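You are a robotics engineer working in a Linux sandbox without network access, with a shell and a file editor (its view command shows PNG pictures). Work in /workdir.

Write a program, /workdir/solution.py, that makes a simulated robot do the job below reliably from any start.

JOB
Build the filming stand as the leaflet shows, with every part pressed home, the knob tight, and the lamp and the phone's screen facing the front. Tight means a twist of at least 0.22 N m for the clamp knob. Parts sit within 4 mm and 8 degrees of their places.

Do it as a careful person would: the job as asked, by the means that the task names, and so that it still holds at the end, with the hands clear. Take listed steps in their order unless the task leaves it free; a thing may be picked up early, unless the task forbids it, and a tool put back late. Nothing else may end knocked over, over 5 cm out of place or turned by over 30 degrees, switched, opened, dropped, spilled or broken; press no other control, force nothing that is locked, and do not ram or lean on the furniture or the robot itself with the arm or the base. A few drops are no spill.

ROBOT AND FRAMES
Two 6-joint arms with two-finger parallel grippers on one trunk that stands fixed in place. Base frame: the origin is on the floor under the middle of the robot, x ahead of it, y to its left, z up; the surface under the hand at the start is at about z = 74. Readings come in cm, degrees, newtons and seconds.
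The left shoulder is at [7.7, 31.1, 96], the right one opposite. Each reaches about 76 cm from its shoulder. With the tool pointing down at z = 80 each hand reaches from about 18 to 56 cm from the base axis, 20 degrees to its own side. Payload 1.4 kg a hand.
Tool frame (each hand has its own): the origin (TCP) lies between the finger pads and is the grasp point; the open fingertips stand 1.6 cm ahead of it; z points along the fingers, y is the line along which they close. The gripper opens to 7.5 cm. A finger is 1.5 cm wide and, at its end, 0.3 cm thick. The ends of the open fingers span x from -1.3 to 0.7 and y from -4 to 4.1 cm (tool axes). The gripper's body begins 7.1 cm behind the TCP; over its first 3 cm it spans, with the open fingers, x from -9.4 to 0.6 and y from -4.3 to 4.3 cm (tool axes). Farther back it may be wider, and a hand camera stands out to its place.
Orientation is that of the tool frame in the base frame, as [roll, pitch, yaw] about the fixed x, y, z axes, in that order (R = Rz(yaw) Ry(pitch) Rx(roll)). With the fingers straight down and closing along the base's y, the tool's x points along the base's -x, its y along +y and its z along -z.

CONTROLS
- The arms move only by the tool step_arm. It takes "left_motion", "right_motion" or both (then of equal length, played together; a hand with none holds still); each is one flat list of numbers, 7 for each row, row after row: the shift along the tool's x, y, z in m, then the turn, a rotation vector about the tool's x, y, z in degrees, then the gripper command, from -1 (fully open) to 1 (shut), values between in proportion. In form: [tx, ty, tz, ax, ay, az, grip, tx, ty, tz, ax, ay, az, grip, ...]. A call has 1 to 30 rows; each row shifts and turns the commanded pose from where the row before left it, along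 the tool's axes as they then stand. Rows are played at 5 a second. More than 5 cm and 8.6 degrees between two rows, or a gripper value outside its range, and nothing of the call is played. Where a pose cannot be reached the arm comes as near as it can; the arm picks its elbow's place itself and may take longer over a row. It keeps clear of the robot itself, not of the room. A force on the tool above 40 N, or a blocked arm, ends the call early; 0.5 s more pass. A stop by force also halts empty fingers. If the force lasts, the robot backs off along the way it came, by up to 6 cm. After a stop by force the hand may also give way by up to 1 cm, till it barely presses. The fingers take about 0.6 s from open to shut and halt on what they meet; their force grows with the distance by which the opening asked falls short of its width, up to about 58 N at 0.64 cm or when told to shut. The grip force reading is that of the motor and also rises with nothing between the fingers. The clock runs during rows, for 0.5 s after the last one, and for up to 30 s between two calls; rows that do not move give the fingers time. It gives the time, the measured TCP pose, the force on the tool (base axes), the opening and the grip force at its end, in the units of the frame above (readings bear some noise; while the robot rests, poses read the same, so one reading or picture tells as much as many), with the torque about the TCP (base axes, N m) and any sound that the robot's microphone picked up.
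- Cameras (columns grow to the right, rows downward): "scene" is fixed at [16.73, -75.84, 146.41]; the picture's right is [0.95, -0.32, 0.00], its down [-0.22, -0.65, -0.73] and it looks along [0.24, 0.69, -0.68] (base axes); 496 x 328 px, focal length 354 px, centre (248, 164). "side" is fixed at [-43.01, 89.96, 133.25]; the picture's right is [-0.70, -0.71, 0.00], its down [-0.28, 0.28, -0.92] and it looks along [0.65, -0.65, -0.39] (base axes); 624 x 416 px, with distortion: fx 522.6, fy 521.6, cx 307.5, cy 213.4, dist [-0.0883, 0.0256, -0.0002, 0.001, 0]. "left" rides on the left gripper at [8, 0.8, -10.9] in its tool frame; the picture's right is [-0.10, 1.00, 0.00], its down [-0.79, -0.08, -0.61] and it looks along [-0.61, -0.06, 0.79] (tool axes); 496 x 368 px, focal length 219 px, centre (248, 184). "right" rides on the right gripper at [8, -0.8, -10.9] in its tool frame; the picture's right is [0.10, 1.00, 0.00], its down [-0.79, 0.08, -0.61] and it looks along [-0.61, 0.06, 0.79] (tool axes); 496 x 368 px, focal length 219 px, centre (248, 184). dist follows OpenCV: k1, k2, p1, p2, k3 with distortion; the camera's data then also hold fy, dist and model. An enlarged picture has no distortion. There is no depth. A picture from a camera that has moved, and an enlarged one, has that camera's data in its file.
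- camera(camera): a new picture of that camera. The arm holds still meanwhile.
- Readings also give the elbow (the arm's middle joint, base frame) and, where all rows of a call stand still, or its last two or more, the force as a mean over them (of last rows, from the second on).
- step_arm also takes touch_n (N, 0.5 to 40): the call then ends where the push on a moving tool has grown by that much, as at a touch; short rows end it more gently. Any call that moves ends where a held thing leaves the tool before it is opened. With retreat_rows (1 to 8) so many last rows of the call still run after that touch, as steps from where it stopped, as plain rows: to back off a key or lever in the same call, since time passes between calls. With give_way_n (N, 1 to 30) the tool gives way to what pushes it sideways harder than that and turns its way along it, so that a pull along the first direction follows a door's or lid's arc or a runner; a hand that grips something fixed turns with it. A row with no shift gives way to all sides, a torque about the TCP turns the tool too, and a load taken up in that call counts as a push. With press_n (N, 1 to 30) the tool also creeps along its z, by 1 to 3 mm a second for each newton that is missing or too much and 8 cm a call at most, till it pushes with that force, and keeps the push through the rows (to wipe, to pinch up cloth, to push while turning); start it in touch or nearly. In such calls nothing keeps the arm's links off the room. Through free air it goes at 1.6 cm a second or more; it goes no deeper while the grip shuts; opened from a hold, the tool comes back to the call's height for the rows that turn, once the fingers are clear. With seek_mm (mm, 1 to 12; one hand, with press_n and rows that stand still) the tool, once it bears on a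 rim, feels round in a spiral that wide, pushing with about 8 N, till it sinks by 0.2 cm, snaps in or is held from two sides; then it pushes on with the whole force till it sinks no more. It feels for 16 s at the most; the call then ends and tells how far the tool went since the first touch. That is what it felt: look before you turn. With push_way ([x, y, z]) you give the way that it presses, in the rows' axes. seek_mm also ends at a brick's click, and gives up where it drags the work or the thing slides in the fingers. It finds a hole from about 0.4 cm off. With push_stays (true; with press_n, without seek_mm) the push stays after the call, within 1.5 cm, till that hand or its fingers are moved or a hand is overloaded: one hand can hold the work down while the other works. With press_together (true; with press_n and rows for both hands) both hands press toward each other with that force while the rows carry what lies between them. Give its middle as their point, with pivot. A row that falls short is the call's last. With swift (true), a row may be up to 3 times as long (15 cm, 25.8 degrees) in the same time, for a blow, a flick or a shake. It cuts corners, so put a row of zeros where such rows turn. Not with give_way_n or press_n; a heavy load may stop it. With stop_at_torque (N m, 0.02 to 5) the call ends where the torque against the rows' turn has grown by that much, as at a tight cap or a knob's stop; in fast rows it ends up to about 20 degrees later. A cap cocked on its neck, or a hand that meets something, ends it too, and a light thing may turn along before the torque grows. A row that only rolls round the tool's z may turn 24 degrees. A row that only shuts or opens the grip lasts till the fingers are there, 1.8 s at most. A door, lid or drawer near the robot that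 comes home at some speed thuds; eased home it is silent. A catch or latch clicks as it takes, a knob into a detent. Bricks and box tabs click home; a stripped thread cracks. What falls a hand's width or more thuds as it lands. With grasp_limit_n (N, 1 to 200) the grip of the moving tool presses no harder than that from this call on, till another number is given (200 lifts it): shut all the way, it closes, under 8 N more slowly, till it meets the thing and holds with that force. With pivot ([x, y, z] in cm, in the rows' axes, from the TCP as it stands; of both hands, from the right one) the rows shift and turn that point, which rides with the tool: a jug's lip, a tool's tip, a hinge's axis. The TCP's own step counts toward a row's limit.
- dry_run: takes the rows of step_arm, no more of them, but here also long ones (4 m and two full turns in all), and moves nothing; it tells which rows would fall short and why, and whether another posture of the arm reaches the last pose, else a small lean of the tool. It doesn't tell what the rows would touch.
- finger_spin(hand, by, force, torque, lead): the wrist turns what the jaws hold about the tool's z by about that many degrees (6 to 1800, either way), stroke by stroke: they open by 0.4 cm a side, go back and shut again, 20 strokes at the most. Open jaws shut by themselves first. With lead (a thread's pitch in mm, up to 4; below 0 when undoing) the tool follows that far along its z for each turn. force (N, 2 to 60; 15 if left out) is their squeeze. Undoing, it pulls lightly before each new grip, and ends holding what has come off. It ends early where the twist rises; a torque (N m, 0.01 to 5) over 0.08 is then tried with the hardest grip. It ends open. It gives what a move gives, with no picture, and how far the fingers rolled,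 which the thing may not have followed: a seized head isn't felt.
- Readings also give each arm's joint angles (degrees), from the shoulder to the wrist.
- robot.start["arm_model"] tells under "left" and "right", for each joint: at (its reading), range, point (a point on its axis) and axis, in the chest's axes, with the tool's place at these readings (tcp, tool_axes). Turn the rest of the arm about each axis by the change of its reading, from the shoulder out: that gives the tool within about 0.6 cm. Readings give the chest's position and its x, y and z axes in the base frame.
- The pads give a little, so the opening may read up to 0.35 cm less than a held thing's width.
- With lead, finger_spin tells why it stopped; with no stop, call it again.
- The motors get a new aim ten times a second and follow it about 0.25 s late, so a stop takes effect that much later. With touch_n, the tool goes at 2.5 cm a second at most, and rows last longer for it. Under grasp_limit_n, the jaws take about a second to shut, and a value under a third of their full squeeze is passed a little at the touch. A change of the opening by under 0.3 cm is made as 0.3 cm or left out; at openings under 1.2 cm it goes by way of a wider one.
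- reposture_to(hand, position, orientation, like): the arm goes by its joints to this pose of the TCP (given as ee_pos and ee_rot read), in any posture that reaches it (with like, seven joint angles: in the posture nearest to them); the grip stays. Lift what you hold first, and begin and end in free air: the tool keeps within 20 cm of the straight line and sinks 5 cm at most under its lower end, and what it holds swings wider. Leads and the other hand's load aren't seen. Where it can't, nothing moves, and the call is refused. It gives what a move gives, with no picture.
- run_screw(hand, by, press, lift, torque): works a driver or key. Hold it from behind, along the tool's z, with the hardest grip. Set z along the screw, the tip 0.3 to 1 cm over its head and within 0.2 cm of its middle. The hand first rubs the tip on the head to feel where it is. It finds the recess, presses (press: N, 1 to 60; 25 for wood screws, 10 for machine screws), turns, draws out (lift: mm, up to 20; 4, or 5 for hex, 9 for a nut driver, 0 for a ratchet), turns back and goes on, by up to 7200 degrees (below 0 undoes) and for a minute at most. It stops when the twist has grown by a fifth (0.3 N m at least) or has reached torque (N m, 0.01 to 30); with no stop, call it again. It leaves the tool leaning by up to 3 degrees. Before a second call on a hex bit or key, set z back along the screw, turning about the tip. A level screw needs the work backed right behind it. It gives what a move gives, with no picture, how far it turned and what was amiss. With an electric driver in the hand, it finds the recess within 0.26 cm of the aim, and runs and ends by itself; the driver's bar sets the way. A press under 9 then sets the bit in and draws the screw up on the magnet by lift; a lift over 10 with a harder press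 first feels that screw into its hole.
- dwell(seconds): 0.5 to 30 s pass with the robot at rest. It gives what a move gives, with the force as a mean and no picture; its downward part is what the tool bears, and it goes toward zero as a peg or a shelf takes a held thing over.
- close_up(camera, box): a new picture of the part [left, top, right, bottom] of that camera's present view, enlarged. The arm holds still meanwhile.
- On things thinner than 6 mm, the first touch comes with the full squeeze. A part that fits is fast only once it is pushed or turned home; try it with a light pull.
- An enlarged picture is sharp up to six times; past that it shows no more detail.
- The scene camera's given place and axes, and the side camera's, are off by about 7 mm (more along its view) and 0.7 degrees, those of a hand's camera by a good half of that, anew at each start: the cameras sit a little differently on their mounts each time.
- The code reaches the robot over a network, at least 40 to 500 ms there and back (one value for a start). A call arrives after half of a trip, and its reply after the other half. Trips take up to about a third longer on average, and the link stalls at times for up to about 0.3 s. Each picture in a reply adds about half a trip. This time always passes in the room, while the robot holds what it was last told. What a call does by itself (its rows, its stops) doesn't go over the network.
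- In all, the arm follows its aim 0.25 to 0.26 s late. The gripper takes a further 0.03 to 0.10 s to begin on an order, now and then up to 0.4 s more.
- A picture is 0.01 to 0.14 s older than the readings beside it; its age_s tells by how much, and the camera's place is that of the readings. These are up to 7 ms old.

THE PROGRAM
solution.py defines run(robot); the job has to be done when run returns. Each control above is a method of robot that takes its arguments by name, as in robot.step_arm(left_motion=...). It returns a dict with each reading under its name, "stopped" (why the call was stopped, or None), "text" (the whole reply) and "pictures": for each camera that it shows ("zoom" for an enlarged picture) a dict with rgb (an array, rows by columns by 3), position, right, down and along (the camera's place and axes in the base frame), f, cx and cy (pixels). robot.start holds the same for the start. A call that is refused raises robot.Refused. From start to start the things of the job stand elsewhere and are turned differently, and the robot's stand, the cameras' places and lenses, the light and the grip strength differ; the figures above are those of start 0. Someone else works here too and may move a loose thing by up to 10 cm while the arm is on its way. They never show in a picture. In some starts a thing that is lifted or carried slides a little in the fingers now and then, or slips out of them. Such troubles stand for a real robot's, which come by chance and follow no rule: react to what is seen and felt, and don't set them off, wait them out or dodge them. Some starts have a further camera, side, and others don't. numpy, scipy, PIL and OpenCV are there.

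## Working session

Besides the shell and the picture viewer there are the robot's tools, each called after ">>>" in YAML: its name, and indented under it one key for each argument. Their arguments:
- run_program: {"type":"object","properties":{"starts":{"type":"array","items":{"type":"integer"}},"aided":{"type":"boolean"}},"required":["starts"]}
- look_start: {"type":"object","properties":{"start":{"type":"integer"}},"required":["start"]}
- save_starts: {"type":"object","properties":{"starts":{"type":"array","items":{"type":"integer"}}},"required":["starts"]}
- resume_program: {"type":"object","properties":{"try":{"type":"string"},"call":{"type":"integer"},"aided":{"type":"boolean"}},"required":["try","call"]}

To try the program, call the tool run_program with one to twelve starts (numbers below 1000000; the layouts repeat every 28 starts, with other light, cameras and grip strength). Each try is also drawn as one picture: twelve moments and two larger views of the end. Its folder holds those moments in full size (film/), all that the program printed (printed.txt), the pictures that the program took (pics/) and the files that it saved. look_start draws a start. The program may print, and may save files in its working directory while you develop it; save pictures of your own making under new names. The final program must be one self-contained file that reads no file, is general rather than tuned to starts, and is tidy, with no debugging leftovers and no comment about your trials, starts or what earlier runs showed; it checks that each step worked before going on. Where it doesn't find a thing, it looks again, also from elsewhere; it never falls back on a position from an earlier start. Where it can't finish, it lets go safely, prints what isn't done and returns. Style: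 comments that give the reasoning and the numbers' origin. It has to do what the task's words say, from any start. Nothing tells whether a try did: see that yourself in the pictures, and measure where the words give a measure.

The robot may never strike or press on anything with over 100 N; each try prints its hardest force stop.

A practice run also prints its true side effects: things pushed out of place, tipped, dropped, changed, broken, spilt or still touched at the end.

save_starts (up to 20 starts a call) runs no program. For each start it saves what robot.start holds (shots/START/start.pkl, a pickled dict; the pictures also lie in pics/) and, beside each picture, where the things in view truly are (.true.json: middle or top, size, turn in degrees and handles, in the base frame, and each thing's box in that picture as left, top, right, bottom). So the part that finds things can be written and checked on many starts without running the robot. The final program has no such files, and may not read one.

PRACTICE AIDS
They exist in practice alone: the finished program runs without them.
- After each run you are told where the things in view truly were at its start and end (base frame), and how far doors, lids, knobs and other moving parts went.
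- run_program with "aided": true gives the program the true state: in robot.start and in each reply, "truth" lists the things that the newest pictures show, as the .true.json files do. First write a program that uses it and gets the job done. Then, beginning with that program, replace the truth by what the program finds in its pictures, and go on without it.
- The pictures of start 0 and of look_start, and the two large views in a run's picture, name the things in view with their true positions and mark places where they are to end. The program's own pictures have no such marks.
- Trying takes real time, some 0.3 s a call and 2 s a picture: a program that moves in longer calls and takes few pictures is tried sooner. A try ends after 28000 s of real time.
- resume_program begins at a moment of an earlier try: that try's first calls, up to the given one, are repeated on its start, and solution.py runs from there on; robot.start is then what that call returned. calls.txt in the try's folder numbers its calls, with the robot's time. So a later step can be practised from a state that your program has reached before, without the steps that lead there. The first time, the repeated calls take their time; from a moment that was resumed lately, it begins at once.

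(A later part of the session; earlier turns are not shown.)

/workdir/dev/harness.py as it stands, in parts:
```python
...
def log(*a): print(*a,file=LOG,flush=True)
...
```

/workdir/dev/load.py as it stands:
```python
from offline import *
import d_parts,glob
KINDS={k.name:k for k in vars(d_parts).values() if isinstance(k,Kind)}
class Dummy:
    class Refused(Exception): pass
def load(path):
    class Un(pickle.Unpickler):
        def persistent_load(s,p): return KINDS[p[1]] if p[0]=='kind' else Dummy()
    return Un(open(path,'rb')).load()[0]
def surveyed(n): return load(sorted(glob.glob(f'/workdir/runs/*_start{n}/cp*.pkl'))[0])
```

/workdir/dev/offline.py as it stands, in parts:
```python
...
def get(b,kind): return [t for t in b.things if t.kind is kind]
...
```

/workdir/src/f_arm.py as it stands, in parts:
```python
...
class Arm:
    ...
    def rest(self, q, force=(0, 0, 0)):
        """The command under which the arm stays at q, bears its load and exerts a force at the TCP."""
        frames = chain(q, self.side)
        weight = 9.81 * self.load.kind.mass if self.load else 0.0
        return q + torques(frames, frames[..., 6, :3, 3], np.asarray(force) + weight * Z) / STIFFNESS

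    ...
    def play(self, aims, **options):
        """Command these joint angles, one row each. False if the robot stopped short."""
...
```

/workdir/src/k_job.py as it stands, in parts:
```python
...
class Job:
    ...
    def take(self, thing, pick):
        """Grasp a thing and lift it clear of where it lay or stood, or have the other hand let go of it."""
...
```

```bash
cd /workdir; cat src/i_search.py; cat dev/s2.py
```

```text
from h_plan import *

# --------------------------------------------------------------------------------------
# Finding things wherever and however they lie. Poses are guessed by laying a model edge on
# an edge in a picture, judged by edges and colours in all views, and the best are fitted.
# --------------------------------------------------------------------------------------
# Hue and its half-width, least and most saturation, least and most brightness, with the bench top as
# grey of brightness 1. The ranges hold nine tenths of what each colour shows in light, shade and glare.
COLOURS = {"black": (0, 180, 0, 0.4, 0, 0.6), "dark": (0, 180, 0, 0.15, 0.15, 0.75), "mat": (0, 180, 0, 0.12, 0.7, 1.2),
           "metal": (0, 180, 0, 0.3, 0.5, 9), "light": (0, 180, 0, 0.25, 0.5, 9), "white": (0, 180, 0, 0.14, 1.15, 9),
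           "red": (2, 7, 0.3, 1, 0.25, 9), "orange": (24, 4, 0.62, 1, 0.3, 9), "yellow": (40, 4, 0.5, 1, 0.35, 9),
           "blue": (221, 12, 0.3, 1, 0.25, 9), "purple": (290, 45, 0.18, 1, 0.2, 9), "wood": (30, 5, 0.3, 0.58, 0.35, 9),
           "hole": (0, 180, 0.2, 1, 0, 0.9), "led": (38, 14, 0.08, 0.55, 0.9, 9), "phone": (0, 180, 0, 1, 0, 1.1),
           "bench": (0, 180, 0, 0.3, 0.65, 1.6)}
SUPPORTS = (WORK_BOARD, PHONE_BLOCK, PHONE_IN_BLOCK, PARTS_BLOCK, BASE)  # flat things that others may lie on
# The holes in which parts stand: 2.2 cm deep for the column, 1.4 for a peg, 1.7 for the phone.
PEG_HOLES = [(PHONE_BLOCK, shift(1.8, 0, 0.8) @ turn(Z, 90)), (PARTS_BLOCK, shift(3, 0, 0.8)), (PARTS_BLOCK, shift(-3, -6, 0.8))]
HOLES = {COLUMN: [(PARTS_BLOCK, shift(-3, 7))], PHONE: [(PHONE_BLOCK, shift(-2, 0, 0.45) @ turn(Z, 90))],
         CRADLE: PEG_HOLES, LAMP: PEG_HOLES, MICROPHONE: PEG_HOLES}
DIRECTIONS = np.array([(math.sqrt(1 - z * z) * math.cos(2.4 * k), math.sqrt(1 - z * z) * math.sin(2.4 * k), z)
                       for k, z in enumerate(np.linspace(-0.992, 0.992, 128))])


def likeness(hsv, ranges):
    """1 within a colour's ranges, falling to 0 outside."""
    hue, half, least_s, most_s, least_v, most_v = np.moveaxis(np.asarray(ranges, np.float32), -1, 0)
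    off = np.abs((hsv[..., 0] * np.float32(1.5) - hue + 180) % 360 - 180)
    s, v = hsv[..., 1] / np.float32(250), hsv[..., 2] / np.float32(80)
    excess = np.max([(off - half) / 5, (least_s - s) / 0.1, (s - most_s) / 0.1, (least_v - v) / 0.2, (v - most_v) / 0.2], 0)
    return np.clip(1 - excess, 0, 1)


class Looks:
    """For each direction from which a kind is seen: some points on its edges, on its faces and just outside it."""

    def __init__(self, kind):
        shape, rows = kind.shape, []
        points, normals, colours = surface(shape.solids, shape.reach / 7)
        inner = np.minimum(cKDTree(shape.point).query(points)[0] / 0.25, 1) ** 2
        ranges = np.array([COLOURS[colour] for colour in colours])
        for direction in DIRECTIONS:
            eye = shape.middle + 9000 * direction
            edge, along, out, _ = shape.outline(eye, 1 + len(shape.point) // 400)
            halo = edge + 0.9 * out
            halo = halo[~shape.hides(halo - 50 * direction, eye) & out.any(1)]
            i = np.linspace(0, len(edge) - 1, 56).astype(int)
            area = (0.01 + inner) * np.maximum(normals @ direction, 0) * ~shape.hides(points + 0.02 * normals, eye)
            j = np.searchsorted(np.cumsum(area), (np.arange(24) + 0.5) / 24 * area.sum())
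            rows.append((edge[i], along[i], np.r_[points[j], halo[np.linspace(0, len(halo) - 1, 16).astype(int)]],
                         np.r_[ranges[j], [COLOURS["bench"]] * 16]))
        self.edges, self.along, self.faces, self.ranges = (np.array(column, np.float32) for column in zip(*rows))
        self.keys = [c for c in sorted(set(colours)) if np.mean(colours == c) > 0.15 and c != "phone"]


looks = functools.lru_cache(None)(Looks)


class Clues:
    """A view's edges and colours, and the part of it that the robot and the known things account for."""

    def __init__(self, view, bench):
        self.view = view
        image = view.smooth(0.8)
        gx, gy = (cv2.Sobel(image, cv2.CV_32F, *order, scale=0.25) for order in ((1, 0), (0, 1)))
        size = np.hypot(gx, gy)
        gx, gy = (np.take_along_axis(g, size.argmax(2)[..., None], 2)[..., 0] for g in (gx, gy))
        floor = 2.5 * np.percentile(size.max(2), 35) + 0.04 * image.mean(2)
        edges = cv2.Canny(np.int16(100 * gx / floor), np.int16(100 * gy / floor), 60, 110, L2gradient=True) > 0
        # The direction of an edge is averaged over some pixels, as twice its angle.
        doubled = cv2.GaussianBlur(np.dstack([gx * gx - gy * gy, 2 * gx * gy]), (0, 0), 1.5)
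        angle = (np.arctan2(doubled[..., 1], doubled[..., 0]) / 2 + math.pi / 2) % math.pi
        self.pixels, self.angles = np.argwhere(edges)[:, ::-1], angle[edges]
        # nearness[k]: pixels to the next edge that runs within 17 degrees of k eighths of a half turn.
        self.nearness = np.array([np.minimum(cv2.distanceTransform(
            np.uint8(~(edges & (np.abs((angle * 8 / math.pi - k + 4) % 8 - 4) < 0.75))), cv2.DIST_L2, 3), 255)
            for k in range(8)], np.uint8)
        self.explain(bench.standing())
        grid = np.mgrid[:view.size[0]:6, :view.size[1]:6].reshape(2, -1).T
        grid = grid[bench.on_table(view.ground(grid, BOARD)) & self.bare[grid[:, 1], grid[:, 0]]]
        grey = np.median(image[grid[:, 1], grid[:, 0]] if len(grid) > 20 else image.reshape(-1, 3), axis=0)
        self.hsv = np.uint8(np.minimum(cv2.cvtColor(image / grey, cv2.COLOR_RGB2HSV) * (1 / 1.5, 250, 80), 255))

    def explain(self, things):
        view = self.view
        view.camera = view.eye.T
        known, filled = np.zeros((2, *view.size[::-1]), np.uint8)

        def fill(mask, shape, T):
            for solid in shape.solids:
                corners = apply(T, solid.corners)
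                if (apply(inv(view.camera), corners)[:, 2] > 0).any():
                    cv2.fillConvexPoly(mask, cv2.convexHull(np.int32(view.project(corners).round())), 1)

        for shape, T in view.covers:
            fill(known, shape, view.camera @ T)
        for centre, radius in view.balls:
            depth = apply(inv(view.camera), centre)[2]
            if depth > radius:
                cv2.circle(known, np.int32(view.project(centre)).tolist(), int(view.f * radius / depth), 1, -1)
        for thing in things:
            if thing.kind is not WORK_BOARD:
                fill(filled if thing.kind in SUPPORTS else known, thing.kind.body, thing.T)
            if thing.kind in SUPPORTS:
                points, along, _, _ = thing.kind.shape.outline(apply(inv(thing.T), view.camera[:3, 3]), 2)
                ends = apply(thing.T, points[:, None] + along[:, None] * thing.kind.shape.step * np.array([[-1], [1]]))
                cv2.polylines(known, np.int32(view.project(ends).round()), False, 1)
        self.open = cv2.dilate(known, np.ones((5, 5), np.uint8)) == 0
        self.open[[0, -1]] = self.open[:, [0, -1]] = False
        self.bare = self.open & (filled == 0)

    def at(self, pixels):
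        pixels = np.clip(np.rint(pixels), 0, self.view.size - 1).astype(int)
        return pixels[..., 1], pixels[..., 0]

    def judge(self, kind, poses, tolerance):
        """For each pose: the matched and the open share of its edges, of its faces and of its surroundings."""
        view, look = self.view, looks(kind)
        T = (inv(view.camera) @ poses).astype(np.float32)
        middle = apply(T, kind.shape.middle[None])[:, 0]
        seen = np.argmin(np.einsum("nij,ni->nj", T[:, :3, :3], middle) @ DIRECTIONS.T, 1)
        points, along, faces = apply(T, look.edges[seen]), look.along[seen] @ np.swapaxes(T[:, :3, :3], 1, 2), apply(T, look.faces[seen])
        depth = np.maximum(points[..., 2:], 1)
        flat = points[..., :2] / depth
        run = along[..., :2] - flat * along[..., 2:]
        at = self.at(flat * view.f + view.centre)
        off = self.nearness[(np.rint(np.arctan2(run[..., 1], run[..., 0]) * (8 / math.pi)).astype(int) % 8, *at)]
        edges, edges_open = np.exp(-0.5 * (off / (1 + tolerance * view.f / depth[..., 0])) ** 2), self.open[at]
        at = self.at(faces[..., :2] / np.maximum(faces[..., 2:], 1) * view.f + view.centre)
        colours = likeness(self.hsv[at], look.ranges[seen])
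        terms = (edges, edges_open), (colours[:, :24], self.open[at][:, :24]), (colours[:, 24:], self.bare[at][:, 24:])
        return np.array([[(value * counts).mean(1), counts.mean(1)] for value, counts in terms])

    def guess(self, kind, bench, level):
        """Poses in which one of the kind's level edges lies on an open edge beside one of its colours."""
        view, look = self.view, looks(kind)
        seeds = np.flatnonzero(self.open[self.at(self.pixels)] & bench.on_table(view.ground(self.pixels, BOARD + 1)))
        across = np.c_[-np.sin(self.angles[seeds]), np.cos(self.angles[seeds])]
        beside = self.hsv[self.at(self.pixels[seeds] + np.multiply.outer((-3, 3), across))]
        seeds = seeds[np.max([likeness(beside, COLOURS[key]) for key in look.keys], (0, 1), initial=0) > 0.7]
        if len(seeds) < 15:
            return np.zeros((0, 4, 4))
        seeds = RANDOM.choice(seeds, min(6 * len(seeds), 12000 if kind.shape.reach > 20 else 2500))
        pixels, angles = self.pixels[seeds], self.angles[seeds]
        # The first rest is the most common one.
        poses = np.array(kind.rests)[RANDOM.integers(len(kind.rests), size=len(seeds)) * (RANDOM.random(len(seeds)) < 0.7)]
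        side = RANDOM.choice(np.flatnonzero(DIRECTIONS[:, 2] > 0.5), len(seeds))
        seen = np.argmax(np.einsum("nij,ni->nj", poses[:, :3, :3], DIRECTIONS[side]) @ DIRECTIONS.T, 1)
        along = look.along[seen] @ np.swapaxes(poses[:, :3, :3], 1, 2)
        rows, which = np.arange(len(seeds)), (RANDOM.random(along.shape[:2]) * (np.abs(along[..., 2]) < 0.3)).argmax(1)
        point, along = apply(poses, look.edges[seen, which][:, None])[:, 0], along[rows, which]
        height = level(view.ground(pixels, BOARD + point[:, 2])) + point[:, 2]
        spot = view.ground(pixels, height)
        run = view.ground(pixels + np.c_[np.cos(angles), np.sin(angles)], height) - spot
        yaw = np.arctan2(run[:, 1], run[:, 0]) - np.arctan2(along[:, 1], along[:, 0]) + math.pi * RANDOM.integers(2, size=len(seeds))
        motion = np.tile(np.eye(4), (len(seeds), 1, 1))
        motion[:, :3, :3] = rotations(np.outer(yaw, Z))
        motion[:, :3, 3] = spot - apply(motion, point[:, None])[:, 0]
        return motion @ poses


class Search:
    """A search for things in some views."""

    def __init__(self, bench, views):
        self.bench, self.clues = bench, [Clues(view, bench) for view in views]
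        self._map_heights()

    def _map_heights(self):
        """Heights of what a thing may lie on, on a grid of 0.25 cm; each is shrunk by one cell."""
        self.heights = np.full((480, 720), TABLE, np.float32)
        solids = [apply(t.T, solid.corners) for t in self.bench.standing() if t.kind is not LEAFLET for solid in t.kind.body.solids]
        for corners in sorted(solids, key=lambda corners: corners[:, 2].max()):
            # Nothing lies on what is as narrow and tall as the stand or the phone.
            if corners[:, 2].max() < BOARD + 4:
                cv2.fillConvexPoly(self.heights, cv2.convexHull(np.int32(4 * corners[:, [1, 0]] + (360.5, 0.5))), corners[:, 2].max())
        self.heights = cv2.erode(self.heights, np.ones((3, 3), np.uint8))

    def level(self, points):
        cells = np.clip(np.rint(4 * points[..., :2] + (0, 360)), 0, (479, 719)).astype(int)
        return self.heights[cells[..., 0], cells[..., 1]]

    def dropped(self, kind, poses):
        probes = apply(poses, kind.probes[:120])
        poses = poses.copy()
        poses[:, 2, 3] += (self.level(probes) - probes[..., 2]).max(1)
        return poses

    def judge(self, kind, poses, tolerance, clues=None):
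        # What no view shows counts as a poor match.
        sums = np.tile(np.array([[[0.06], [0.3]], [[0.06], [0.3]], [[0.06], [0.1]]]), len(poses))
        middles = apply(poses, kind.shape.middle[None])[:, 0]
        for clue in clues or self.clues:
            view = clue.view
            margin = kind.shape.reach * view.f / np.linalg.norm(middles - view.camera[:3, 3], axis=1)
            near = np.flatnonzero(view.holds(view.project(middles), -0.7 * margin[:, None]))
            if len(near):
                sums[..., near] += clue.judge(kind, poses[near], tolerance)
        edges, colours, halo = sums[:, 0] / sums[:, 1]
        # A pose other than the usual one needs a little more evidence.
        usual = np.abs(poses[:, 2, 2] - kind.rests[0][2, 2]) < 0.5
        look = (0.2 + 0.8 * colours) * (0.3 + 0.7 * halo) * np.where(usual | (poses[:, 2, 2] > 0.9), 1, 0.9)
        return edges * look, look

    def unlike(self, kind, poses, scores, count):
        """The best few poses that differ from each other."""
        order, chosen = np.argsort(-scores), []
        marks = kind.shape.middle + 0.6 * np.diag(kind.shape.high - kind.shape.middle)
        places = apply(poses[order], marks)
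        while len(order) and len(chosen) < count:
            chosen.append(order[0])
            twins = apply(poses[order[0]] @ kind.symmetries, marks)
            far = np.linalg.norm(places[:, None] - twins, axis=-1).max(2).min(1) > 0.4 + 0.15 * kind.shape.reach
            order, places = order[far], places[far]
        return poses[chosen]

    def refine(self, kind, poses):
        """Let each pose creep toward a better match, leaning if it must."""
        reach, middle = kind.shape.reach, kind.shape.middle
        lean = 0 if kind in SUPPORTS or kind is LEAFLET else 1
        for scale in (1.0, 0.8, 0.6, 0.4, 0.25):
            step = scale * (0.25 + 0.04 * reach)
            trials = np.repeat(poses, 40, 0)
            noise = RANDOM.normal(size=(len(trials), 5)) * (RANDOM.random((len(trials), 5)) < 0.6)
            noise[::40] = 0
            centres = apply(trials, middle[None])[:, 0] + step * noise[:, :3] * (1, 1, 0)
            trials[:, :3, :3] = rotations(noise[:, [3, 4, 2]] * (0.15 * scale * lean, 0.15 * scale * lean, step / reach)) @ trials[:, :3, :3]
            trials[:, :3, 3] = centres - trials[:, :3, :3] @ middle
            trials = self.dropped(kind, trials)
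            scores = self.judge(kind, trials, 0.6 * step)[0].reshape(-1, 40)
            poses = trials.reshape(-1, 40, 4, 4)[np.arange(len(poses)), scores.argmax(1)]
        return poses, scores.max(1)

    def showing(self, kind, T, share=0.25):
        """The views that hold a good part of a thing at a pose, the sharpest first."""
        probes = apply(T, kind.probes)
        views = [(clue.view, clue.view.holds(clue.view.project(probes)).mean()) for clue in self.clues]
        views.sort(key=lambda pair: -pair[1] ** 2 * pair[0].f / norm(pair[0].camera[:3, 3] - T[:3, 3]))
        return [view for view, part in views if part > share]

    def best(self, kind):
        """The likeliest pose of one more thing of this kind, as a fit with its score."""
        self._map_heights()
        tolerance, guesses = 0.15 + 0.03 * kind.shape.reach, []
        for clue in self.clues:
            clue.explain(self.bench.standing())
            poses = clue.guess(kind, self.bench, self.level)
            if len(poses):
                guesses += list(poses[np.argsort(-self.judge(kind, poses, tolerance, [clue])[0])[:150]])
        poses = [block.T @ hole @ turn(Z, angle) for holder, hole in HOLES.get(kind, []) for block in self.bench.all(holder)
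                 for angle in range(0, 360 // kind.turns, 180 if kind is PHONE else 90)]
        if poses:
            poses = list(self.unlike(kind, np.array(poses), self.judge(kind, np.array(poses), tolerance)[0], 2))
        if guesses:
            guesses = self.dropped(kind, np.array(guesses))
            leaders = self.unlike(kind, *self.refine(kind, self.unlike(kind, guesses, self.judge(kind, guesses, tolerance)[0], 12)), 2)
            # A thing turned end for end or on its back has much the same outline, so these are tried too.
            flips = [about(kind.shape.middle, turn(axis, 180)) for axis in (X, Y, Z)]
            flips = [T for T in leaders[0] @ np.array(flips) if max(rest[2, :3] @ T[2, :3] for rest in kind.rests) > 0.8]
            poses += list(self.unlike(kind, *self.refine(kind, np.array([*leaders, *flips])), 4))
        results = []
        for T in poses:
            level = kind in SUPPORTS or kind is LEAFLET
            cov = spread(0.5, 0.5, 0.5, 0.7, 0.7, 2) if level else spread(0.25, 0.25, 0.2, 4, 4, 4)
            result = fit(self.showing(kind, T, 0.1)[:5], [(kind.shape, np.eye(4))], T, cov, self.bench.hiders())
            result.score = result.support * self.judge(kind, result.T[None], 0.1)[1][0] * result.count / (result.count + 10)
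            results.append(result)
        return sorted(results, key=lambda result: -result.score)

    def admit(self, views):
        """Take in the views whose cameras can be placed by the known things; returns the others."""
        def landmarks(view):
            view.camera = view.eye.T
            return [t for t in self.bench.standing() if t.kind is WORK_BOARD
                    or view.holds(view.project(apply(t.T, t.kind.probes)), -30).mean() > 0.15]

        left = []
        for view in sorted(views, key=lambda view: -sum(t.kind.shape.reach for t in landmarks(view))):
            clue, things = Clues(view, self.bench), landmarks(view)
            if self.place_camera(clue, things):
                self.clues.append(clue)
                for thing in things:
                    self.bench.observe(view, thing, 0.42)
            else:
                left.append(view)
        return left

    def place_camera(self, clue, things):
        """A camera may be some cm and degrees off: seek the motion of all known things that fits its picture."""
        bench, view = self.bench, clue.view
        clue.explain([])
        centre = shift(*view.ground(view.size / 2, BOARD))
        H = min(things, key=lambda t: norm(t.middle - centre[:3, 3])).jacobian(centre[:3, 3]) - view.eye.jacobian(centre[:3, 3])
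        floor = spread(0.2, 0.2, 0.3, 0.6, 0.6, 0.4)
        prior = bench.belief.covariance(H) + floor
        doubt, root = math.sqrt(prior[0, 0] + prior[1, 1]), np.linalg.cholesky(prior)
        leaders = np.zeros((1, 6))
        for scale, count, keep in ((1.3, 2000, 12), (0.4, 800, 6), (0.15, 400, 3), (0.07, 200, 1)):
            trials = leaders[np.arange(count) % len(leaders)] + scale * RANDOM.standard_normal((count, 6)) * (np.arange(count) >= keep)[:, None]
            motions = np.tile(centre, (count, 1, 1))
            motions[:, :3, :3] = rotations(trials @ root[3:].T)
            motions[:, :3, 3] += trials @ root[:3].T
            score = -0.02 * (trials ** 2).sum(1)
            for thing in things:
                terms = clue.judge(thing.kind, motions @ inv(centre) @ thing.T, 0.1 + 0.25 * scale * doubt)
                score += 2 * (terms[0, 0] - 0.3 * terms[0, 1]) + terms[1, 0] - 0.6 * terms[1, 1]
            leaders, start = trials[np.argsort(-score)[:keep]], motions[score.argmax()]
        result = fit([view], [(t.kind.shape, inv(centre) @ t.T) for t in things], centre, prior, start=start, rounds=4, wide=False)
        if result.support > 0.42:
            bench.believe(H, centre, prior, result, floor)
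        return result.support > 0.42 or doubt < 0.6

    def collect(self, kinds, least):
        """Seek each of these kinds in turn; returns those that were not found."""
        missing = []
        for kind in kinds:
            results = self.best(PHONE_IN_BLOCK if kind is PHONE_BLOCK else kind)
            if results and results[0].score > least:
                self.adopt(kind, results[0])
            else:
                missing.append(kind)
        return missing

    def adopt(self, kind, result, thing=None):
        """Believe a fit: tie the thing to the camera that shows it best, then let the other views check it."""
        bench, T, views = self.bench, result.T, self.showing(kind, result.T)
        cov = spread(2, 2, 0.3, 5, 5, 5)
        if kind in SUPPORTS:
            T = self.dropped(kind, (shift(*T[:3, 3]) @ turn(Z, heading(T[:, 0])))[None])[0]
            cov = spread(2, 2, 0.03, 0.1, 0.1, 3)
        thing = thing or Thing(kind, bench.room, T, cov)
        thing.reset(bench.room, T, cov)
        bench.things.append(thing)
        for view in views[:1]:
            H = thing.jacobian(T[:3, 3]) - view.eye.jacobian(T[:3, 3])
            bench.belief.update(H, inv(result.cov), inv(result.cov) @ between(T, result.T), spread(0.06, 0.06, 0.1, 0.5, 0.5, 0.4))
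        for view in views[1:5]:
            bench.observe(view, thing)
        return thing


def find_board(clue):
    """The board's edges are faint, but all round them its grey is bluer and darker than the table's beige."""
    view, along = clue.view, (np.arange(14) + 0.5) / 7 - 1
    rims = [[(42 * a, s * (17.5 + out), 0) for a in along] for out in (-1.2, 1.2) for s in (1, -1)]
    ends = [[(s * (42 + out), 17.5 * a, 0) for a in along] for out in (-1.2, 1.2) for s in (1, -1)]
    pairs = np.concatenate([np.reshape(rims, (2, -1, 3)), np.reshape(ends, (2, -1, 3))], 1)
    # A plan of the table in cells of 0.5 cm, from x = -20 and y = -90.
    pixels = view.project(np.dstack([*np.mgrid[-20:110:0.5, -90:90:0.5], np.full((260, 360), BOARD - 0.3)]))
    plan = np.log(view.sample(pixels, 1.0) + 5)
    blue, light = plan[..., 2] - plan[..., 0], np.where(clue.open[clue.at(pixels)], plan[..., 1], np.nan)
    x, y = (np.ravel(cells)[:, None] for cells in np.mgrid[90:180, 110:250])
    best = 0.0, None
    for yaw in np.arange(-110, -69.9, 1.25):
        inside, outside = ((x + dx, y + dy) for dx, dy, _ in np.rint(2 * apply(turn(Z, yaw), pairs)).astype(int).transpose(0, 2, 1))
        bluer, darker = blue[inside] - blue[outside], light[outside] - light[inside]
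        score = ((bluer > 0.05) & (bluer < 0.3) & (darker > 0.03) & (darker < 0.45)).mean(1)
        near = score > score.max() - 0.03
        if score.max() > best[0]:
            best = score.max(), shift(np.median(x[near]) / 2 - 20, np.median(y[near]) / 2 - 90, TABLE) @ turn(Z, yaw)
    return best
from load import *
def err(b,kind,T,n):
    ts=[t for t in fulltruth(n%28) if NAMES[t['name']] is kind]
    if not ts: return apply(inv(b.board.T),T[:3,3])
    bt=[t for t in fulltruth(n%28) if t['name']=='parts block'][0];ref=b.all(PARTS_BLOCK)
    c=apply(T,kind.shape.middle)-((ref[0].middle-bt['centre'])*[1,1,0] if ref else 0);t=min(ts,key=lambda t:norm(c-t['centre']))
    tilt=math.degrees(math.acos(np.clip(T[2,2],-1,1)))
    return f"{norm(c-t['centre']):.1f}cm tilt {tilt:.0f}/{t['tilt']} BAD" if norm(c-t['centre'])>(1 if ref else 5) or abs(tilt-t['tilt'])>6 else ''
def run(n,show=False):
    b,V=surveyed(n);b.unseen=[];t0=time.time()
    S=Search(b,V[:1]);s,T=find_board(S.clues[0])
    S.adopt(WORK_BOARD,fit(V[:1],[(WORK_BOARD.shape,np.eye(4))],T,spread(.8,.8,.2,.3,.3,1)))
    S=Search(b,V[1:7]);o=[];best=S.best
    def logged(kind):
        R=best(kind);k=PHONE_BLOCK if kind is PHONE_IN_BLOCK else kind
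        o.append(f"{kind.name[:7]} {'/'.join('%.2f'%r.score for r in R[:2])} {err(b,k,R[0].T,n) if R else ''};");return R
    S.best=logged
    missing=S.collect((PARTS_BLOCK,PHONE_BLOCK,BASE,LONG_ARM,MEDIUM_ARM,SHORT_ARM),.45);o.append(f'\n   missing {[k.name for k in missing]}')
    left=S.admit(V[7:]);o.append(f'left {len(left)}')
    missing=S.collect(missing,.4);left=S.admit(left);o.append(f'left {len(left)}')
    missing=S.collect(missing+[LEAFLET,PHONE,REMOTE,WINDSCREEN,LAMP,KNOB,SLEEVE,SLEEVE,SLEEVE,CRADLE,COLUMN,MICROPHONE],.3);o.append(f'MISSING {[k.name for k in missing]}' if missing else '')
    print(n,f'{time.time()-t0:.0f}s',*o,flush=True)
    return b,V
if __name__=='__main__':
    for n in sys.argv[1:]: b,V=run(int(n))
    for v in V: v.camera=v.eye.T
    mont([draw(v,[(t.kind.shape,t.T) for t in b.things if t.kind is not WORK_BOARD]) for v in V[1:]],'v/a.png',4,size=(496,350))
```

```bash
cd /workdir; cat dev/harness.py dev/offline.py dev/load.py dev/simjob.py; cat l2 s2 sj py; ls runs | tail -30
```

```text
from offline import *
import traceback
LOG=open('log.txt','w')
def log(*a): print(*a,file=LOG,flush=True)
DEG=np.array([1,1,1,57.3,57.3,57.3])
class Proxy:
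    def __init__(s,r): s._r=r;s.start=r.start;s.Refused=r.Refused;s.n=0;s.last=r.start;s.truth=r.start.get('truth');s.verbose=False
    def __getattr__(s,name):
        f=getattr(s._r,name)
        def call(**k):
            s.n+=1
            try: r=f(**k)
            except s.Refused as e: log('  REFUSED',name,str(e)[:300]);raise
            if r.get('truth'): s.truth=r['truth']
            if 't' in r: s.last=r
            known=('t','stopped','text','pictures','truth','chest position','chest axes')
            extra={a:b for a,b in r.items() if a not in known and not any(a.endswith(e) for e in('_ee_pos','_ee_rot','_ft_force','_ft_torque','_width','_gripper_force','_joint angles','_elbow','_mean force','stops so far',"z of",'of its own'))}
            if r.get('stopped') or extra or s.verbose: log(f'  [{s.n} t={r.get("t")}]',name,{a:b for a,b in k.items() if 'motion' not in a},'stopped:',r.get('stopped'),extra)
            return r
        return call
def from_truth(bench,n):
    T=fulltruth(n%28);things={}
    for t in T:
        k=NAMES[t['name']];C=candidates(t)
        th=bench.add(k,C[0],spread(.1,.1,.05,.5,.5,1));th.cands=C;th.truthname=t['name']
    return bench.things
def disambiguate(bench,th,view):
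    if len(th.cands)==1: return
    view.camera=view.eye.T
    others=[(t.kind.shape,t.T) for t in bench.things if t is not th and t.kind is not WORK_BOARD]
    F=[fit([view],[(th.kind.shape,np.eye(4))],C,spread(.5,.5,.3,2,2,3),others) for C in th.cands]
    i=int(np.argmax([f.support for f in F]));log('  cands',th.name,[round(f.support,2) for f in F])
    th.reset(bench.room,th.cands[i],spread(.3,.3,.1,1,1,2));bench.lay(th)
    if F[i].support>.4: th.cands=[th.cands[i]]
def truth_of(robot,th):
    c=[t for t in robot.truth or [] if NAMES.get(t['name']) is th.kind]
    if not c: return None
    t=min(c,key=lambda t:norm(t['centre']-th.middle))
    return f"true {t['centre']} yaw {t['yaw']} tilt {t['tilt']} est-true {th.middle-t['centre']}"
COUNT=[0]
def patch():
    obs=Bench.observe
    def observe(self,view,thing,*a,**k):
        T0=thing.T;f=obs(self,view,thing,*a,**k)
        if not hasattr(view,'img'): view.img=None;COUNT[0]+=1;view.no=COUNT[0]
        view.camera=view.eye.T
        view.img=draw(view,[(thing.kind.shape,thing.T if f.support>=.35 else f.T)],[(t.kind.shape,t.T) for t in self.things if t is not thing and t.kind is not WORK_BOARD],img=view.img)
        cv2.imwrite(f'o{view.no:03d}.jpg',view.img[...,::-1])
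        log(f'  o{view.no} [{self.robot.n}] {thing.name} sup {f.support:.2f} n {f.count} d {between(T0,f.T)*DEG}',truth_of(self.robot,thing) or '')
        return f
    Bench.observe=observe
    st=Arm.settle
    def settle(self,T,point,allowed,*a,**k):
        e0=lever(point-self.T[:3,3])@between(self.T,T);n=self.robot.n;r=st(self,T,point,allowed,*a,**k)
        log(f'  settle {self.robot.n-n} calls: {e0*DEG} -> {lever(point-self.T[:3,3])@between(self.T,T)*DEG}');return r
    Arm.settle=settle
import os,json,d_parts
KINDS={k.name:k for k in vars(d_parts).values() if isinstance(k,Kind)}
def save(obj,robot,tag=''):
    class Pk(pickle.Pickler):
        def persistent_id(s,o):
            if isinstance(o,Kind): return ('kind',o.name)
            if isinstance(o,Proxy): return ('robot',0)
    with open(f'cp{robot.n}.pkl','wb') as f: Pk(f).dump((obj,robot.n,robot.truth,robot.last,COUNT[0]))
    log('CHECKPOINT',robot.n,tag)
def resumed(robot):
    """state saved by an earlier try, if this is a resumed one"""
    if 'arm_model' in robot.start: return None
    folder,n=open('/workdir/resume.txt').read().split();robot=Proxy(robot)
    class Un(pickle.Unpickler):
        def persistent_load(s,p): return KINDS[p[1]] if p[0]=='kind' else robot
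    obj,robot.n,robot.truth,robot.last,COUNT[0]=Un(open(f'/workdir/runs/{folder}/cp{n}.pkl','rb')).load();patch()
    return robot,obj
from dbg import *
from i_search import *
from gt import fulltruth
NAMES={'stand base':BASE,'spacer sleeve':SLEEVE,'short stand arm':SHORT_ARM,'long stand arm':LONG_ARM,'medium stand arm':MEDIUM_ARM,'shutter remote':REMOTE,'square column':COLUMN,'clamp knob':KNOB,'microphone':MICROPHONE,'foam windscreen':WINDSCREEN,'video lamp':LAMP,'phone cradle':CRADLE,'phone':PHONE,'phone block':PHONE_BLOCK,'parts block':PARTS_BLOCK,'work board':WORK_BOARD}
def candidates(t):
    k=NAMES[t['name']];c=pose(p=t['centre']);m=pose(p=-k.shape.middle)
    extra={'medium stand arm':-90,'short stand arm':180}.get(t['name'],0)
    if t['tilt']<1: return [c@turn(Z,t['yaw']+extra)@m]
    if t['tilt']<20: return [c@turn(Z,t['yaw'])@turn(a,t['tilt'])@turn(Z,extra)@m for a in (X,-X,Y,-Y)]
    return [c@turn(Z,t['yaw']+j*90)@turn(Y,t['tilt'])@turn(Z,r)@m for j in range(4) for r in ((90,270) if k in(LAMP,CRADLE) else (0,))]
class Fake:
    class Refused(Exception): pass
    def __init__(s,n): s.start=pickle.load(open(f'/workdir/shots/{n}/start.pkl','rb'))
def scene(n):
    b=Bench(Fake(n))
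    for t in fulltruth(n):
        k=NAMES[t['name']];th=b.add(k,candidates(t)[0],spread(.1,.1,.05,.5,.5,1));th.t=t
    return b
def layout(n):
    b=Bench(Fake(n))
    for name,T in pickle.load(open('/workdir/dev/layouts.pkl','rb'))[n]: b.add(NAMES[name],T,spread(.1,.1,.05,.5,.5,1))
    return b
def get(b,kind): return [t for t in b.things if t.kind is kind]
COL={'black':(20,20,20),'dark':(70,70,70),'white':(255,255,255),'red':(220,30,30),'blue':(30,80,220),'yellow':(240,200,0),'metal':(170,200,210),'light':(235,235,200),'purple':(130,40,190),'orange':(255,120,0),'wood':(190,140,80),'mat':(150,150,150),'led':(255,255,150),'hole':(0,0,0)}
def topview(b,k=3.0,extra=()):
    im=np.full((int(72*k),int(130*k),3),205,np.uint8)
    px=lambda p:np.c_[(65-p[:,1])*k,(80-p[:,0])*k].round().astype(np.int32)
    S=[(apply(t.T,s.corners),COL[s.colour]) for t in b.things for s in t.kind.shape.solids]+[(s.corners,(90,90,110)) for s in TRUNK.solids]
    for c,col in sorted(S,key=lambda e:e[0][:,2].max()): cv2.fillConvexPoly(im,cv2.convexHull(px(c)),col)
    for shape,T in extra:
        for s in shape.solids: cv2.polylines(im,[cv2.convexHull(px(apply(T,s.corners)))],True,(0,160,0))
    for y in(30,-30): cv2.circle(im,tuple(map(int,px(np.array([[6,y]]))[0])),int(42*k),(180,180,220))
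    return im
from offline import *
import d_parts,glob
KINDS={k.name:k for k in vars(d_parts).values() if isinstance(k,Kind)}
class Dummy:
    class Refused(Exception): pass
def load(path):
    class Un(pickle.Unpickler):
        def persistent_load(s,p): return KINDS[p[1]] if p[0]=='kind' else Dummy()
    return Un(open(path,'rb')).load()[0]
def surveyed(n): return load(sorted(glob.glob(f'/workdir/runs/*_start{n}/cp*.pkl'))[0])
from offline import *
from h_plan import *
I=np.eye(6)*.01;V=len(sys.argv)<5
def hold(th,p):
    a=p.arm;a.load=th;a.width=p.width-.2;a.q=a.joints(shift(z=3)@th.T@p.grasp);th.reset(a,inv(p.grasp),I)
def drop(b,a,parent,local): th=a.load;a.load=None;th.reset(parent,local,I);a.q=a.home
def why(b,pl,th):
    H=all_holds(th.kind);f=lambda o:sum(len(finite(pl.picking(a,th.T@H.poses,H.widths,o)[0])) for a in pl.arms)
    o=[t.name for t in b.things if t is not th and norm(t.middle-th.middle)<20 and f(b.obstacles(th,t))]
    return f"NOPICK@{th.middle[:2].round()} reach {sum(len(finite(strain(a,th.T@H.poses,2.5))) for a in pl.arms)} alone {f([(b.board.kind.body,b.board.T)])} {o}"
def run(n):
    b=layout(n);pl=Planner(b);base=get(b,BASE)[0];placed={};done=[];o=[];t0=time.time()
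    for a in pl.arms: a.q=a.home=inverse(shift(*foot(a.side))@turn(Z,85*SIDES[a.side])@shift(22,0,4)@turn(Y,180),a.side)
    path,blocking=pl.base_path(base);path=base.T[None] if path is None else path;b.reserved=[(BASE.body,T) for T in path[::2]]
    o.append(f'{apply(path[-1],(0,2.5,0))[:2].round()}')
    for th in blocking:
        p=pl.pick(th)
        if not p: o.append(f'\n   clear {th.name} {why(b,pl,th)}\n  ');b.things.remove(th) if 0 else None;continue
        T=th.T;hold(th,p);d=pl.putting(p.arm);o.append('-'+th.name[:2] if d else f'\n   NOSPOT {th.name}\n  ');drop(b,p.arm,b.room,d.T if d else T)
    while len(path)>1:
        try: p,far=pl.dragging(base,path);far=len(far)
        except Trouble: o.append('NO DRAG');base.reset(b.room,path[-1],I);break
        o.append(f'>{p.arm.side[0]}{slant(base.T@p.grasp):.0f}');path=path[far-1:];base.reset(b.room,path[0],I)
    b.reserved=[(Shape(box(28,20,0,20,"black",(2,0)),None),base.T)]
    for kind,goal in leaflet(base,placed):
        th=min([t for t in get(b,kind) if t not in done],key=lambda t:norm(t.middle-goal.T[:3,3]));e=kind.name[:2]+':';a=None
        for k in range(5):
            if a is None:
                p=pl.pick(th,goal)
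                if not p: e=f'\n   {kind.name} {why(b,pl,th)}\n  ';break
                hold(th,p);a=p.arm;e+=a.side[0]+'*'*p.skewed
            d=pl.direct(a,goal);T,m=pl.meeting(a,goal) if d.cost>PASS+4 else (None,None)
            best=min(d.cost,m.cost if m else np.inf);s=pl.putting(a,goal) if kind.steady and best>PUT+4 else None
            if s and s.cost<best: drop(b,a,b.room,s.T);a=None;e+='_'
            elif m and m.cost<d.cost: drop(b,a,b.room,T);hold(th,m);a=m.arm;e+=a.side[0]
            elif d.cost<np.inf: e+=f'{slant(d.T@inv(th.local)):.0f}';break
            else: e=f'\n   {kind.name} STUCK {e}\n  ';break
        if a: drop(b,a,b.room,np.eye(4))
        o.append(e);th.reset(goal.parent,goal.local,I);placed[kind]=th;done.append(th)
    if not V: o=[e for e in o if '\n' in e or '*' in e or 'NO' in e or (':' in e and int(''.join(c for c in e if c.isdigit()) or 0)>30)]
    print(n,*o,f'{time.time()-t0:.0f}s',flush=True)
if __name__=='__main__':
    for n in sys.argv[1:]: run(int(n))
#!/bin/bash
# l2 start [from-pattern] : condensed log
cd /workdir; d=$(ls -d runs/* | grep "start$1\$" | tail -1); echo $d; awk "/${2:-.}/{f=1} f" $d/log.txt | grep -v "${3:-^  o[0-9]\|settle\|cands\|CHECK\|^    \|aid.py}" | sed 's/  */ /g; s/\[ /[/g; s/ \]/]/g; s/\([[ -]\)0\./\1./g' | cut -c1-${4:-200}
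#!/bin/bash
cd /workdir; ./py dev/s2.py 28 29 30 31 32 33 > /tmp/o1 2>&1 & ./py dev/s2.py 34 35 36 37 38 39 > /tmp/o2 2>&1; wait; cat /tmp/o1 /tmp/o2 | sed "s, 0\.\([0-9][0-9]\), \1,g; s,/0\.,/,g; s, ;,;,g"
#!/bin/bash
cd /workdir; ./py dev/simjob.py $(seq 0 2 27) > /tmp/o1 2>&1 & ./py dev/simjob.py $(seq 1 2 27) > /tmp/o2 2>&1; wait; cat /tmp/o1 /tmp/o2 | sed 's/  */ /g; s/sl:l[0-9]* //g; s/\. / /g; s/\.\]/]/g' > /tmp/sj.txt
#!/bin/bash
cd /workdir; OMP_NUM_THREADS=1 OPENBLAS_NUM_THREADS=1 PYTHONPATH=$PYTHONPATH:/workdir/dev:/workdir/src:/workdir exec python3 "$@"
019_start34
019_start35
019_start36
019_start37
019_start38
019_start39
020_start12
020_start8
021_start12
021_start8
022_start12
022_start8
023_start12
023_start8
024_start7
024_start8
025_start12
025_start13
025_start16
026_start0
026_start7
027_start12
027_start16
028_start12
028_start16
028_start18
029_start12
029_start40
030_start12
030_start18
```

```bash
cd /workdir; awk '/STEP clamp knob/{f=1} /STEP cradle/{f=0} f' runs/030_start18/log.txt | grep -v "^  o[0-9].*\(sleeve\|arm\|base\|remote\)" | cut -c1-260 | sed 's/  */ /g' | tail -32; grep -n "finger_spin" runs/030_start18/calls.txt
```

```text
 o108 [505] column sup 0.43 n 37 d [-0. 0.02 -0.04 0.04 -0.11 0.02] true [38.8, 13.0, 83.6] yaw -88.0 tilt 0 est-true [-0.07 0.02 0.08]
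 o108 [505] clamp knob sup 0.68 n 37 d [ 0.03 0.06 -0.12 -1.56 -4.6 -1.53] true [38.7, 13.4, 94.3] yaw -147.0 tilt 5 est-true [-0.11 -0.06 0.01]
 settle 6 calls: [ 0.17 -0.33 0.31 -0.22 -0.14 0.25] -> [-0.18 0.05 0.12 0.93 0.55 0.37]
 settle 1 calls: [-0.18 0.05 -0.28 0.93 0.55 0.37] -> [-0.09 0.01 -0.2 0.83 0.28 0.37]
 o109 [514] column sup 0.59 n 20 d [-0.01 0.1 -0.15 0.3 -0.54 -0.01] true [38.8, 13.0, 83.6] yaw -88.0 tilt 0 est-true [-0.07 0.03 0.08]
 o109 [514] clamp knob sup 0.66 n 125 d [ 0. -0.06 0.11 -0.13 0.24 2.65] true [38.9, 13.1, 93.5] yaw -145.0 tilt 5 est-true [-0.01 -0.16 0.06]
 settle 2 calls: [ 0.02 -0.28 0.23 0.08 -0.24 -0.05] -> [-0.06 -0.01 -0. 1.04 0.26 0.41]
 o110 [518] column sup 0.13 n 68 d [ 0.27 -0.43 0.39 -0.25 -0.28 0.13] true [38.8, 13.0, 83.6] yaw -88.0 tilt 0 est-true [-0.07 0.03 0.08]
 o110 [518] clamp knob sup 0.13 n 44 d [ 0.08 -0.18 0.44 -0.73 -0.56 0.14] true [38.8, 13.2, 92.8] yaw -148.0 tilt 5 est-true [-0.03 -0.14 0.06]
 o111 [519] column sup 0.00 n 0 d [0. 0. 0. 0. 0. 0.] true [38.8, 13.0, 83.6] yaw -88.0 tilt 0 est-true [-0.07 0.03 0.08]
 o111 [519] clamp knob sup 0.00 n 0 d [0. 0. 0. 0. 0. 0.] true [38.8, 13.2, 92.8] yaw -148.0 tilt 5 est-true [-0.03 -0.14 0.06]
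 o112 [520] column sup 0.66 n 13 d [-0.03 -0.03 0.03 0.09 -0.39 -0.07] true [38.8, 13.0, 83.6] yaw -88.0 tilt 0 est-true [-0.07 0.02 0.08]
 o112 [520] clamp knob sup 0.68 n 123 d [-0. -0.07 0.12 0.39 0.65 1.4 ] true [38.8, 13.2, 92.8] yaw -148.0 tilt 5 est-true [-0.04 -0.13 0.03]
 settle 3 calls: [-0.03 -0.03 -0.07 0.73 -0.44 -1.01] -> [ 0.05 -0.09 -0.07 0.8 -0.41 0.14]
 tap[524] aim [ 0. -0.] hover [-0.04 0.09] land [-0.19 0.22] h -0.13 rot [-0.4 0.4 -0.1]
 settle 3 calls: [ 0.11 -0.3 0.17 0.15 -0.18 0.16] -> [-0.2 0.01 0.04 1. 0.45 0.17]
 tap[529] aim [ 0. -0.] hover [ 0.19 -0.01] land [0.05 0.03] h -0.81 rot [-0.7 -0. -0.2]
 [532 t=778] sink off [ 0.04 -0.03 0.57 -0.72 -0.44 -0.33] h 0.57 F [2.5, 0.2, 14.4]
 [533 t=799.1] finger_spin {'hand': 'left', 'by': 1800, 'force': 15, 'torque': 0.3, 'lead': 1.25} stopped: the grip shut on nothing {'fingers rolled': 200.0, 'strokes': 2}
 o113 [537] column sup 0.82 n 20 d [ 0.02 0.06 0.09 -0.13 -0.08 0.12] true [38.8, 13.0, 83.6] yaw -88.0 tilt 0 est-true [-0.07 0.03 0.08]
 o114 [538] clamp knob sup 0.60 n 144 d [ 0.07 0. 0.68 0.86 4.12 -0.24] true [38.8, 13.0, 91.5] yaw 9.0 tilt 0 est-true [ 0.03 0.02 -0. ]
 [538 t=803] left high 0.65 true [38.8, 13.0, 91.5] yaw 9.0 tilt 0 est-true [ 0.03 0.02 -0. ]
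[538 t=803] GRASP clamp knob left cost 1.0 slant 16 at [38.8 13. 91.5] grip [-0.24 0. 1.86]
 o115 [540] clamp knob sup 0.75 n 141 d [-0.3 0.06 0.17 0.11 0.04 -1.35] true [38.8, 13.0, 91.5] yaw 9.0 tilt 0 est-true [0.01 0.02 0.01]
 settle 1 calls: [ 0.13 0.09 0.05 -0.08 -0.43 -0.07] -> [-0. 0.05 -0.02 -0.29 -0.13 0.3 ]
 settle 0 calls: [ 0.07 0.03 -0.01 -0.22 -0.02 0.16] -> [ 0.07 0.03 -0.01 -0.22 -0.02 0.16]
 width 3.48 want 3.6 off [-0.02 -0.04 -0.01 0.15 -0.09 -0.14]
 [551 t=826] push snap False lever 0.3
 o116 [554] column sup 0.00 n 0 d [0. 0. 0. 0. 0. 0.] true [38.8, 13.0, 83.6] yaw -88.0 tilt 0 est-true [-0.08 0.03 0.08]
 o117 [555] clamp knob sup 0.78 n 141 d [-0.25 0.05 0.81 1.8 3.98 3.67] true [38.8, 13.0, 91.5] yaw 9.0 tilt 0 est-true [-0.17 0.03 0.06]
 [555 t=829] left high 0.71 true [38.8, 13.0, 91.5] yaw 9.0 tilt 0 est-true [-0.17 0.03 0.06]
CHECKPOINT 555 cradle
533:533 799.1 s finger_spin
```

```bash
cd /workdir; cat > solution.py <<'E'
import sys; sys.path[:0]=['/workdir/dev','/workdir/src']
import e1
def run(robot): e1.main(robot)
E
cat > dev/e1.py <<'E'
from harness import *
def main(robot):
    def show(tag,r):
        k=[t for t in r.get('truth',[]) if 'knob' in t['name']]
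        log(tag,r.get('stopped'),{a:r[a] for a in r if a.startswith('left') and 'elbow' not in a or a in('t','fingers rolled','strokes','heard')})
    def look():
        r=robot.camera(camera='left');log('   ',[t for t in r.get('truth',[]) if 'knob' in t['name']])
    show('start',robot.start);look()
    for k in range(3):
        r=robot.finger_spin(hand='left',by=100,force=15,torque=0.3,lead=1.25);show('spin',r);look()
    log(r['text'])
E
```

```text
(no output)
```

>>> resume_program:
  try: "030_start18"
  call: 532
  aided: true

```text
start 18: the program ran to its end; ended at 849 s after 7 calls; force stops 0; side effects: rig medium arm is still touched; picture: runs/031_start18/film.png
truly, at the start (base frame, cm): stand base middle [46.1, 2.2, 76.3], turned -92.0 degrees; spacer sleeve middle [39.0, 38.0, 75.5], turned 158.0 degrees; short stand arm middle [52.4, 41.0, 75.6], turned 170.0 degrees; spacer sleeve middle [41.9, 29.1, 75.5], turned 50.0 degrees; long stand arm middle [58.8, 24.6, 75.6], turned 103.0 degrees; spacer sleeve middle [32.4, 44.0, 75.5], turned 42.0 degrees; medium stand arm middle [60.5, 7.4, 75.6], turned -58.0 degrees; phone middle [51.5, -14.0, 78.6], turned 178.0 degrees; shutter remote middle [29.9, 1.4, 75.4], turned -103.0 degrees; square column middle [55.5, -38.2, 82.4], turned 153.0 degrees; clamp knob middle [38.6, -14.4, 75.6], turned -30.0 degrees; microphone middle [63.9, -32.5, 75.4], turned -2.0 degrees; foam windscreen middle [33.1, -36.0, 76.1], turned -175.0 degrees; video lamp middle [47.6, -40.1, 75.6], turned 57.0 degrees; phone cradle middle [52.1, -21.4, 75.5], turned -6.0 degrees; phone block middle [51.5, -16.0, 75.7], turned -92.0 degrees
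truly, at the end (base frame, cm): stand base middle [36.3, 13.0, 76.3], turned -88.0 degrees; spacer sleeve middle [38.8, 13.1, 83.1], turned 92.0 degrees; short stand arm middle [38.6, 16.6, 81.2], turned -88.0 degrees; spacer sleeve middle [38.8, 13.1, 79.3], turned 92.0 degrees; long stand arm middle [38.9, 7.6, 84.9], turned -88.0 degrees; spacer sleeve middle [38.8, 13.0, 87.0], turned 2.0 degrees; medium stand arm middle [35.0, 13.0, 88.8], turned -89.0 degrees; phone middle [51.5, -13.9, 78.6], turned 178.0 degrees; shutter remote middle [33.1, 6.1, 76.7], turned -88.0 degrees; square column middle [38.8, 13.1, 83.6], turned -88.0 degrees; clamp knob middle [38.8, 13.1, 91.5], turned 111.0 degrees; microphone middle [64.0, -32.4, 75.4], turned -2.0 degrees; foam windscreen middle [33.1, -36.0, 76.1], turned -175.0 degrees; video lamp middle [47.6, -40.1, 75.6], turned 57.0 degrees; phone cradle middle [52.1, -21.3, 75.5], turned -6.0 degrees; work board middle [46.1, 2.3, 74.3], turned -92.0 degrees
```

```bash
cd /workdir; cat runs/031_start18/log.txt | cut -c1-1500; ls runs/031_start18/pics | tail -5
```

```text
start None {'t': 777.6, 'left_ee_pos': [38.76, 12.45, 92.23], 'left_ee_rot': [-179.5, -2.6, -106.7], 'left_ft_force': [4.1, -0.7, 16.3], 'left_ft_torque': [0.12, 0.0, -0.1], 'left_width': 3.46, 'left_gripper_force': 48.6, 'left_joint angles': [20.3, 21.0, 0.0, 93.3, 65.1, 87.4, 93.6], "left joints allow a turn about the tool's z of": [220.0, -20.0]}
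    [{'name': 'clamp knob', 'centre': [38.8, 13.1, 91.6], 'size': [3.6, 3.6, 2.0], 'yaw': -149.0, 'tilt': 4, 'foot_top_z': [90.4, 92.8]}]
spin None {'t': 785.3, 'left_ee_pos': [37.91, 13.34, 89.47], 'left_ee_rot': [-179.1, -3.5, 154.2], 'left_ft_force': [-0.1, -0.3, 1.3], 'left_mean force': [-0.51, -0.27, 3.07], 'left_ft_torque': [-0.05, 0.11, 0.09], 'left_width': 5.4, 'left_gripper_force': 0.2, 'left_joint angles': [27.0, 34.7, 0.0, 79.4, 69.4, 89.1, 1.2], 'fingers rolled': 100.0, 'strokes': 2}
    [{'name': 'clamp knob', 'centre': [38.8, 13.1, 91.5], 'size': [3.6, 3.6, 2.0], 'yaw': 111.0, 'tilt': 0, 'foot_top_z': [90.5, 92.5]}]
spin the twist at the wrist rose to the torque asked for {'t': 819.1, 'left_ee_pos': [38.28, 12.73, 89.4], 'left_ee_rot': [-178.6, -2.8, 142.5], 'left_ft_force': [-1.6, 1.6, -1.3], 'left_mean force': [-1.18, 0.59, -0.5], 'left_ft_torque': [0.04, 0.02, -0.07], 'left_width': 7.49, 'left_gripper_force': 0.2, 'left_joint angles': [28.8, 35.6, 0.0, 78.0, 69.5, 89.0, -8.7], 'fingers rolled': 4.0, 'strokes': 2}
    [{'name': 'clamp knob', 'centre': [38.8, 13.1, 91.5], 'size': [3.6, 3.6, 2.0], 'yaw': 111.0, 'tilt': 0, 'foot_top_z': [90.5, 92.5]}]
spin the twist at the wrist rose to the torque asked for {'t': 848.2, 'left_ee_pos': [38.73, 10.88, 89.29], 'left_ee_rot': [-178.4, 2.1, 91.2], 'left_ft_force': [-2.2, 0.7, -1.2], 'left_mean force': [-2.01, 0.89, -0.62], 'left_ft_torque': [-0.02, -0.01, -0.07], 'left_width': 7.45, 'left_gripper_force': 0.1, 'left_joint angles': [34.5, 31.2, 0.0, 84.2, 64.6, 87.4, -54.3], 'fingers rolled': 46.0, 'strokes': 2}
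    [{'name': 'clamp knob', 'centre': [38.8, 13.1, 91.5], 'size': [3.6, 3.6, 2.0], 'yaw': 111.0, 'tilt': 0, 'foot_top_z': [90.5, 92.5]}]
t: 848.2
left_ee_pos: [38.73, 10.88, 89.29]
left_ee_rot: [-178.4, 2.1, 91.2]
left_ft_force: [-2.2, 0.7, -1.2]
left_mean force: [-2.01, 0.89, -0.62]
left_ft_torque: [-0.02, -0.01, -0.07]
left_width: 7.45
left_gripper_force: 0.1
left_joint angles: [34.5, 31.2, 0.0, 84.2, 64.6, 87.4, -54.3]
left_elbow: [18.92, 21.11, 118.6]
right_ee_pos: [8.79, -49.91, 100.77]
right_ee_rot: [-176.6, -3.5, 94.0]
right_ft_force: [0.4, -1.2, 0.1]
right_mean force: [0.61, -1.3, -0.06]
right_ft_torque: [-0.04, -0.02, -0.04]
right_width: 3.14
right_gripper_force: 0.1
right_joint angles: [-80.6, -2.3, 0.0, 101.4, 84.8, 93.1, 5.4]
right_elbow: [6.21, -30.91, 122.4]
chest position: [-0.01, 0.01, 96.01]
chest axes: [[1.0, 0.0, 0.0], [0.0, 1.0, 0.0], [0.0, 0.0, 1.0]]
fingers rolled: 46.0
strokes: 2
stopped: the twist at the wrist rose to the torque asked for
588_left.png
591_left.json
591_left.png
593_left.json
593_left.png
```

```bash
cd /workdir; cat > dev/e1.py <<'E'
from aid import *
def tighten(self,arm):
    robot=self.robot;knob=arm.load
    def look():
        r=robot.camera(camera='left');log('   ',[t for t in r.get('truth',[]) if 'knob' in t['name'] or 'medium' in t['name']])
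    arm.play([arm.rest(arm.q,-1*Z)]*2);look()
    for k in range(6):
        r=robot.finger_spin(hand='left',by=500,force=15,torque=0.3,lead=1.25);arm.take(r)
        log('spin',r['stopped'],r['left_ee_pos'],r['left_ee_rot'],r['left_width'],r['left_joint angles'],'est',arm.T[:3,3]);look()
        if r['stopped']: break
    log(r['text'])
    raise SystemError
def main(robot):
    Job.tighten=tighten
    import aid;aid.main(robot)
E
echo "030_start18 477" > resume.txt
```

```text
(no output)
```

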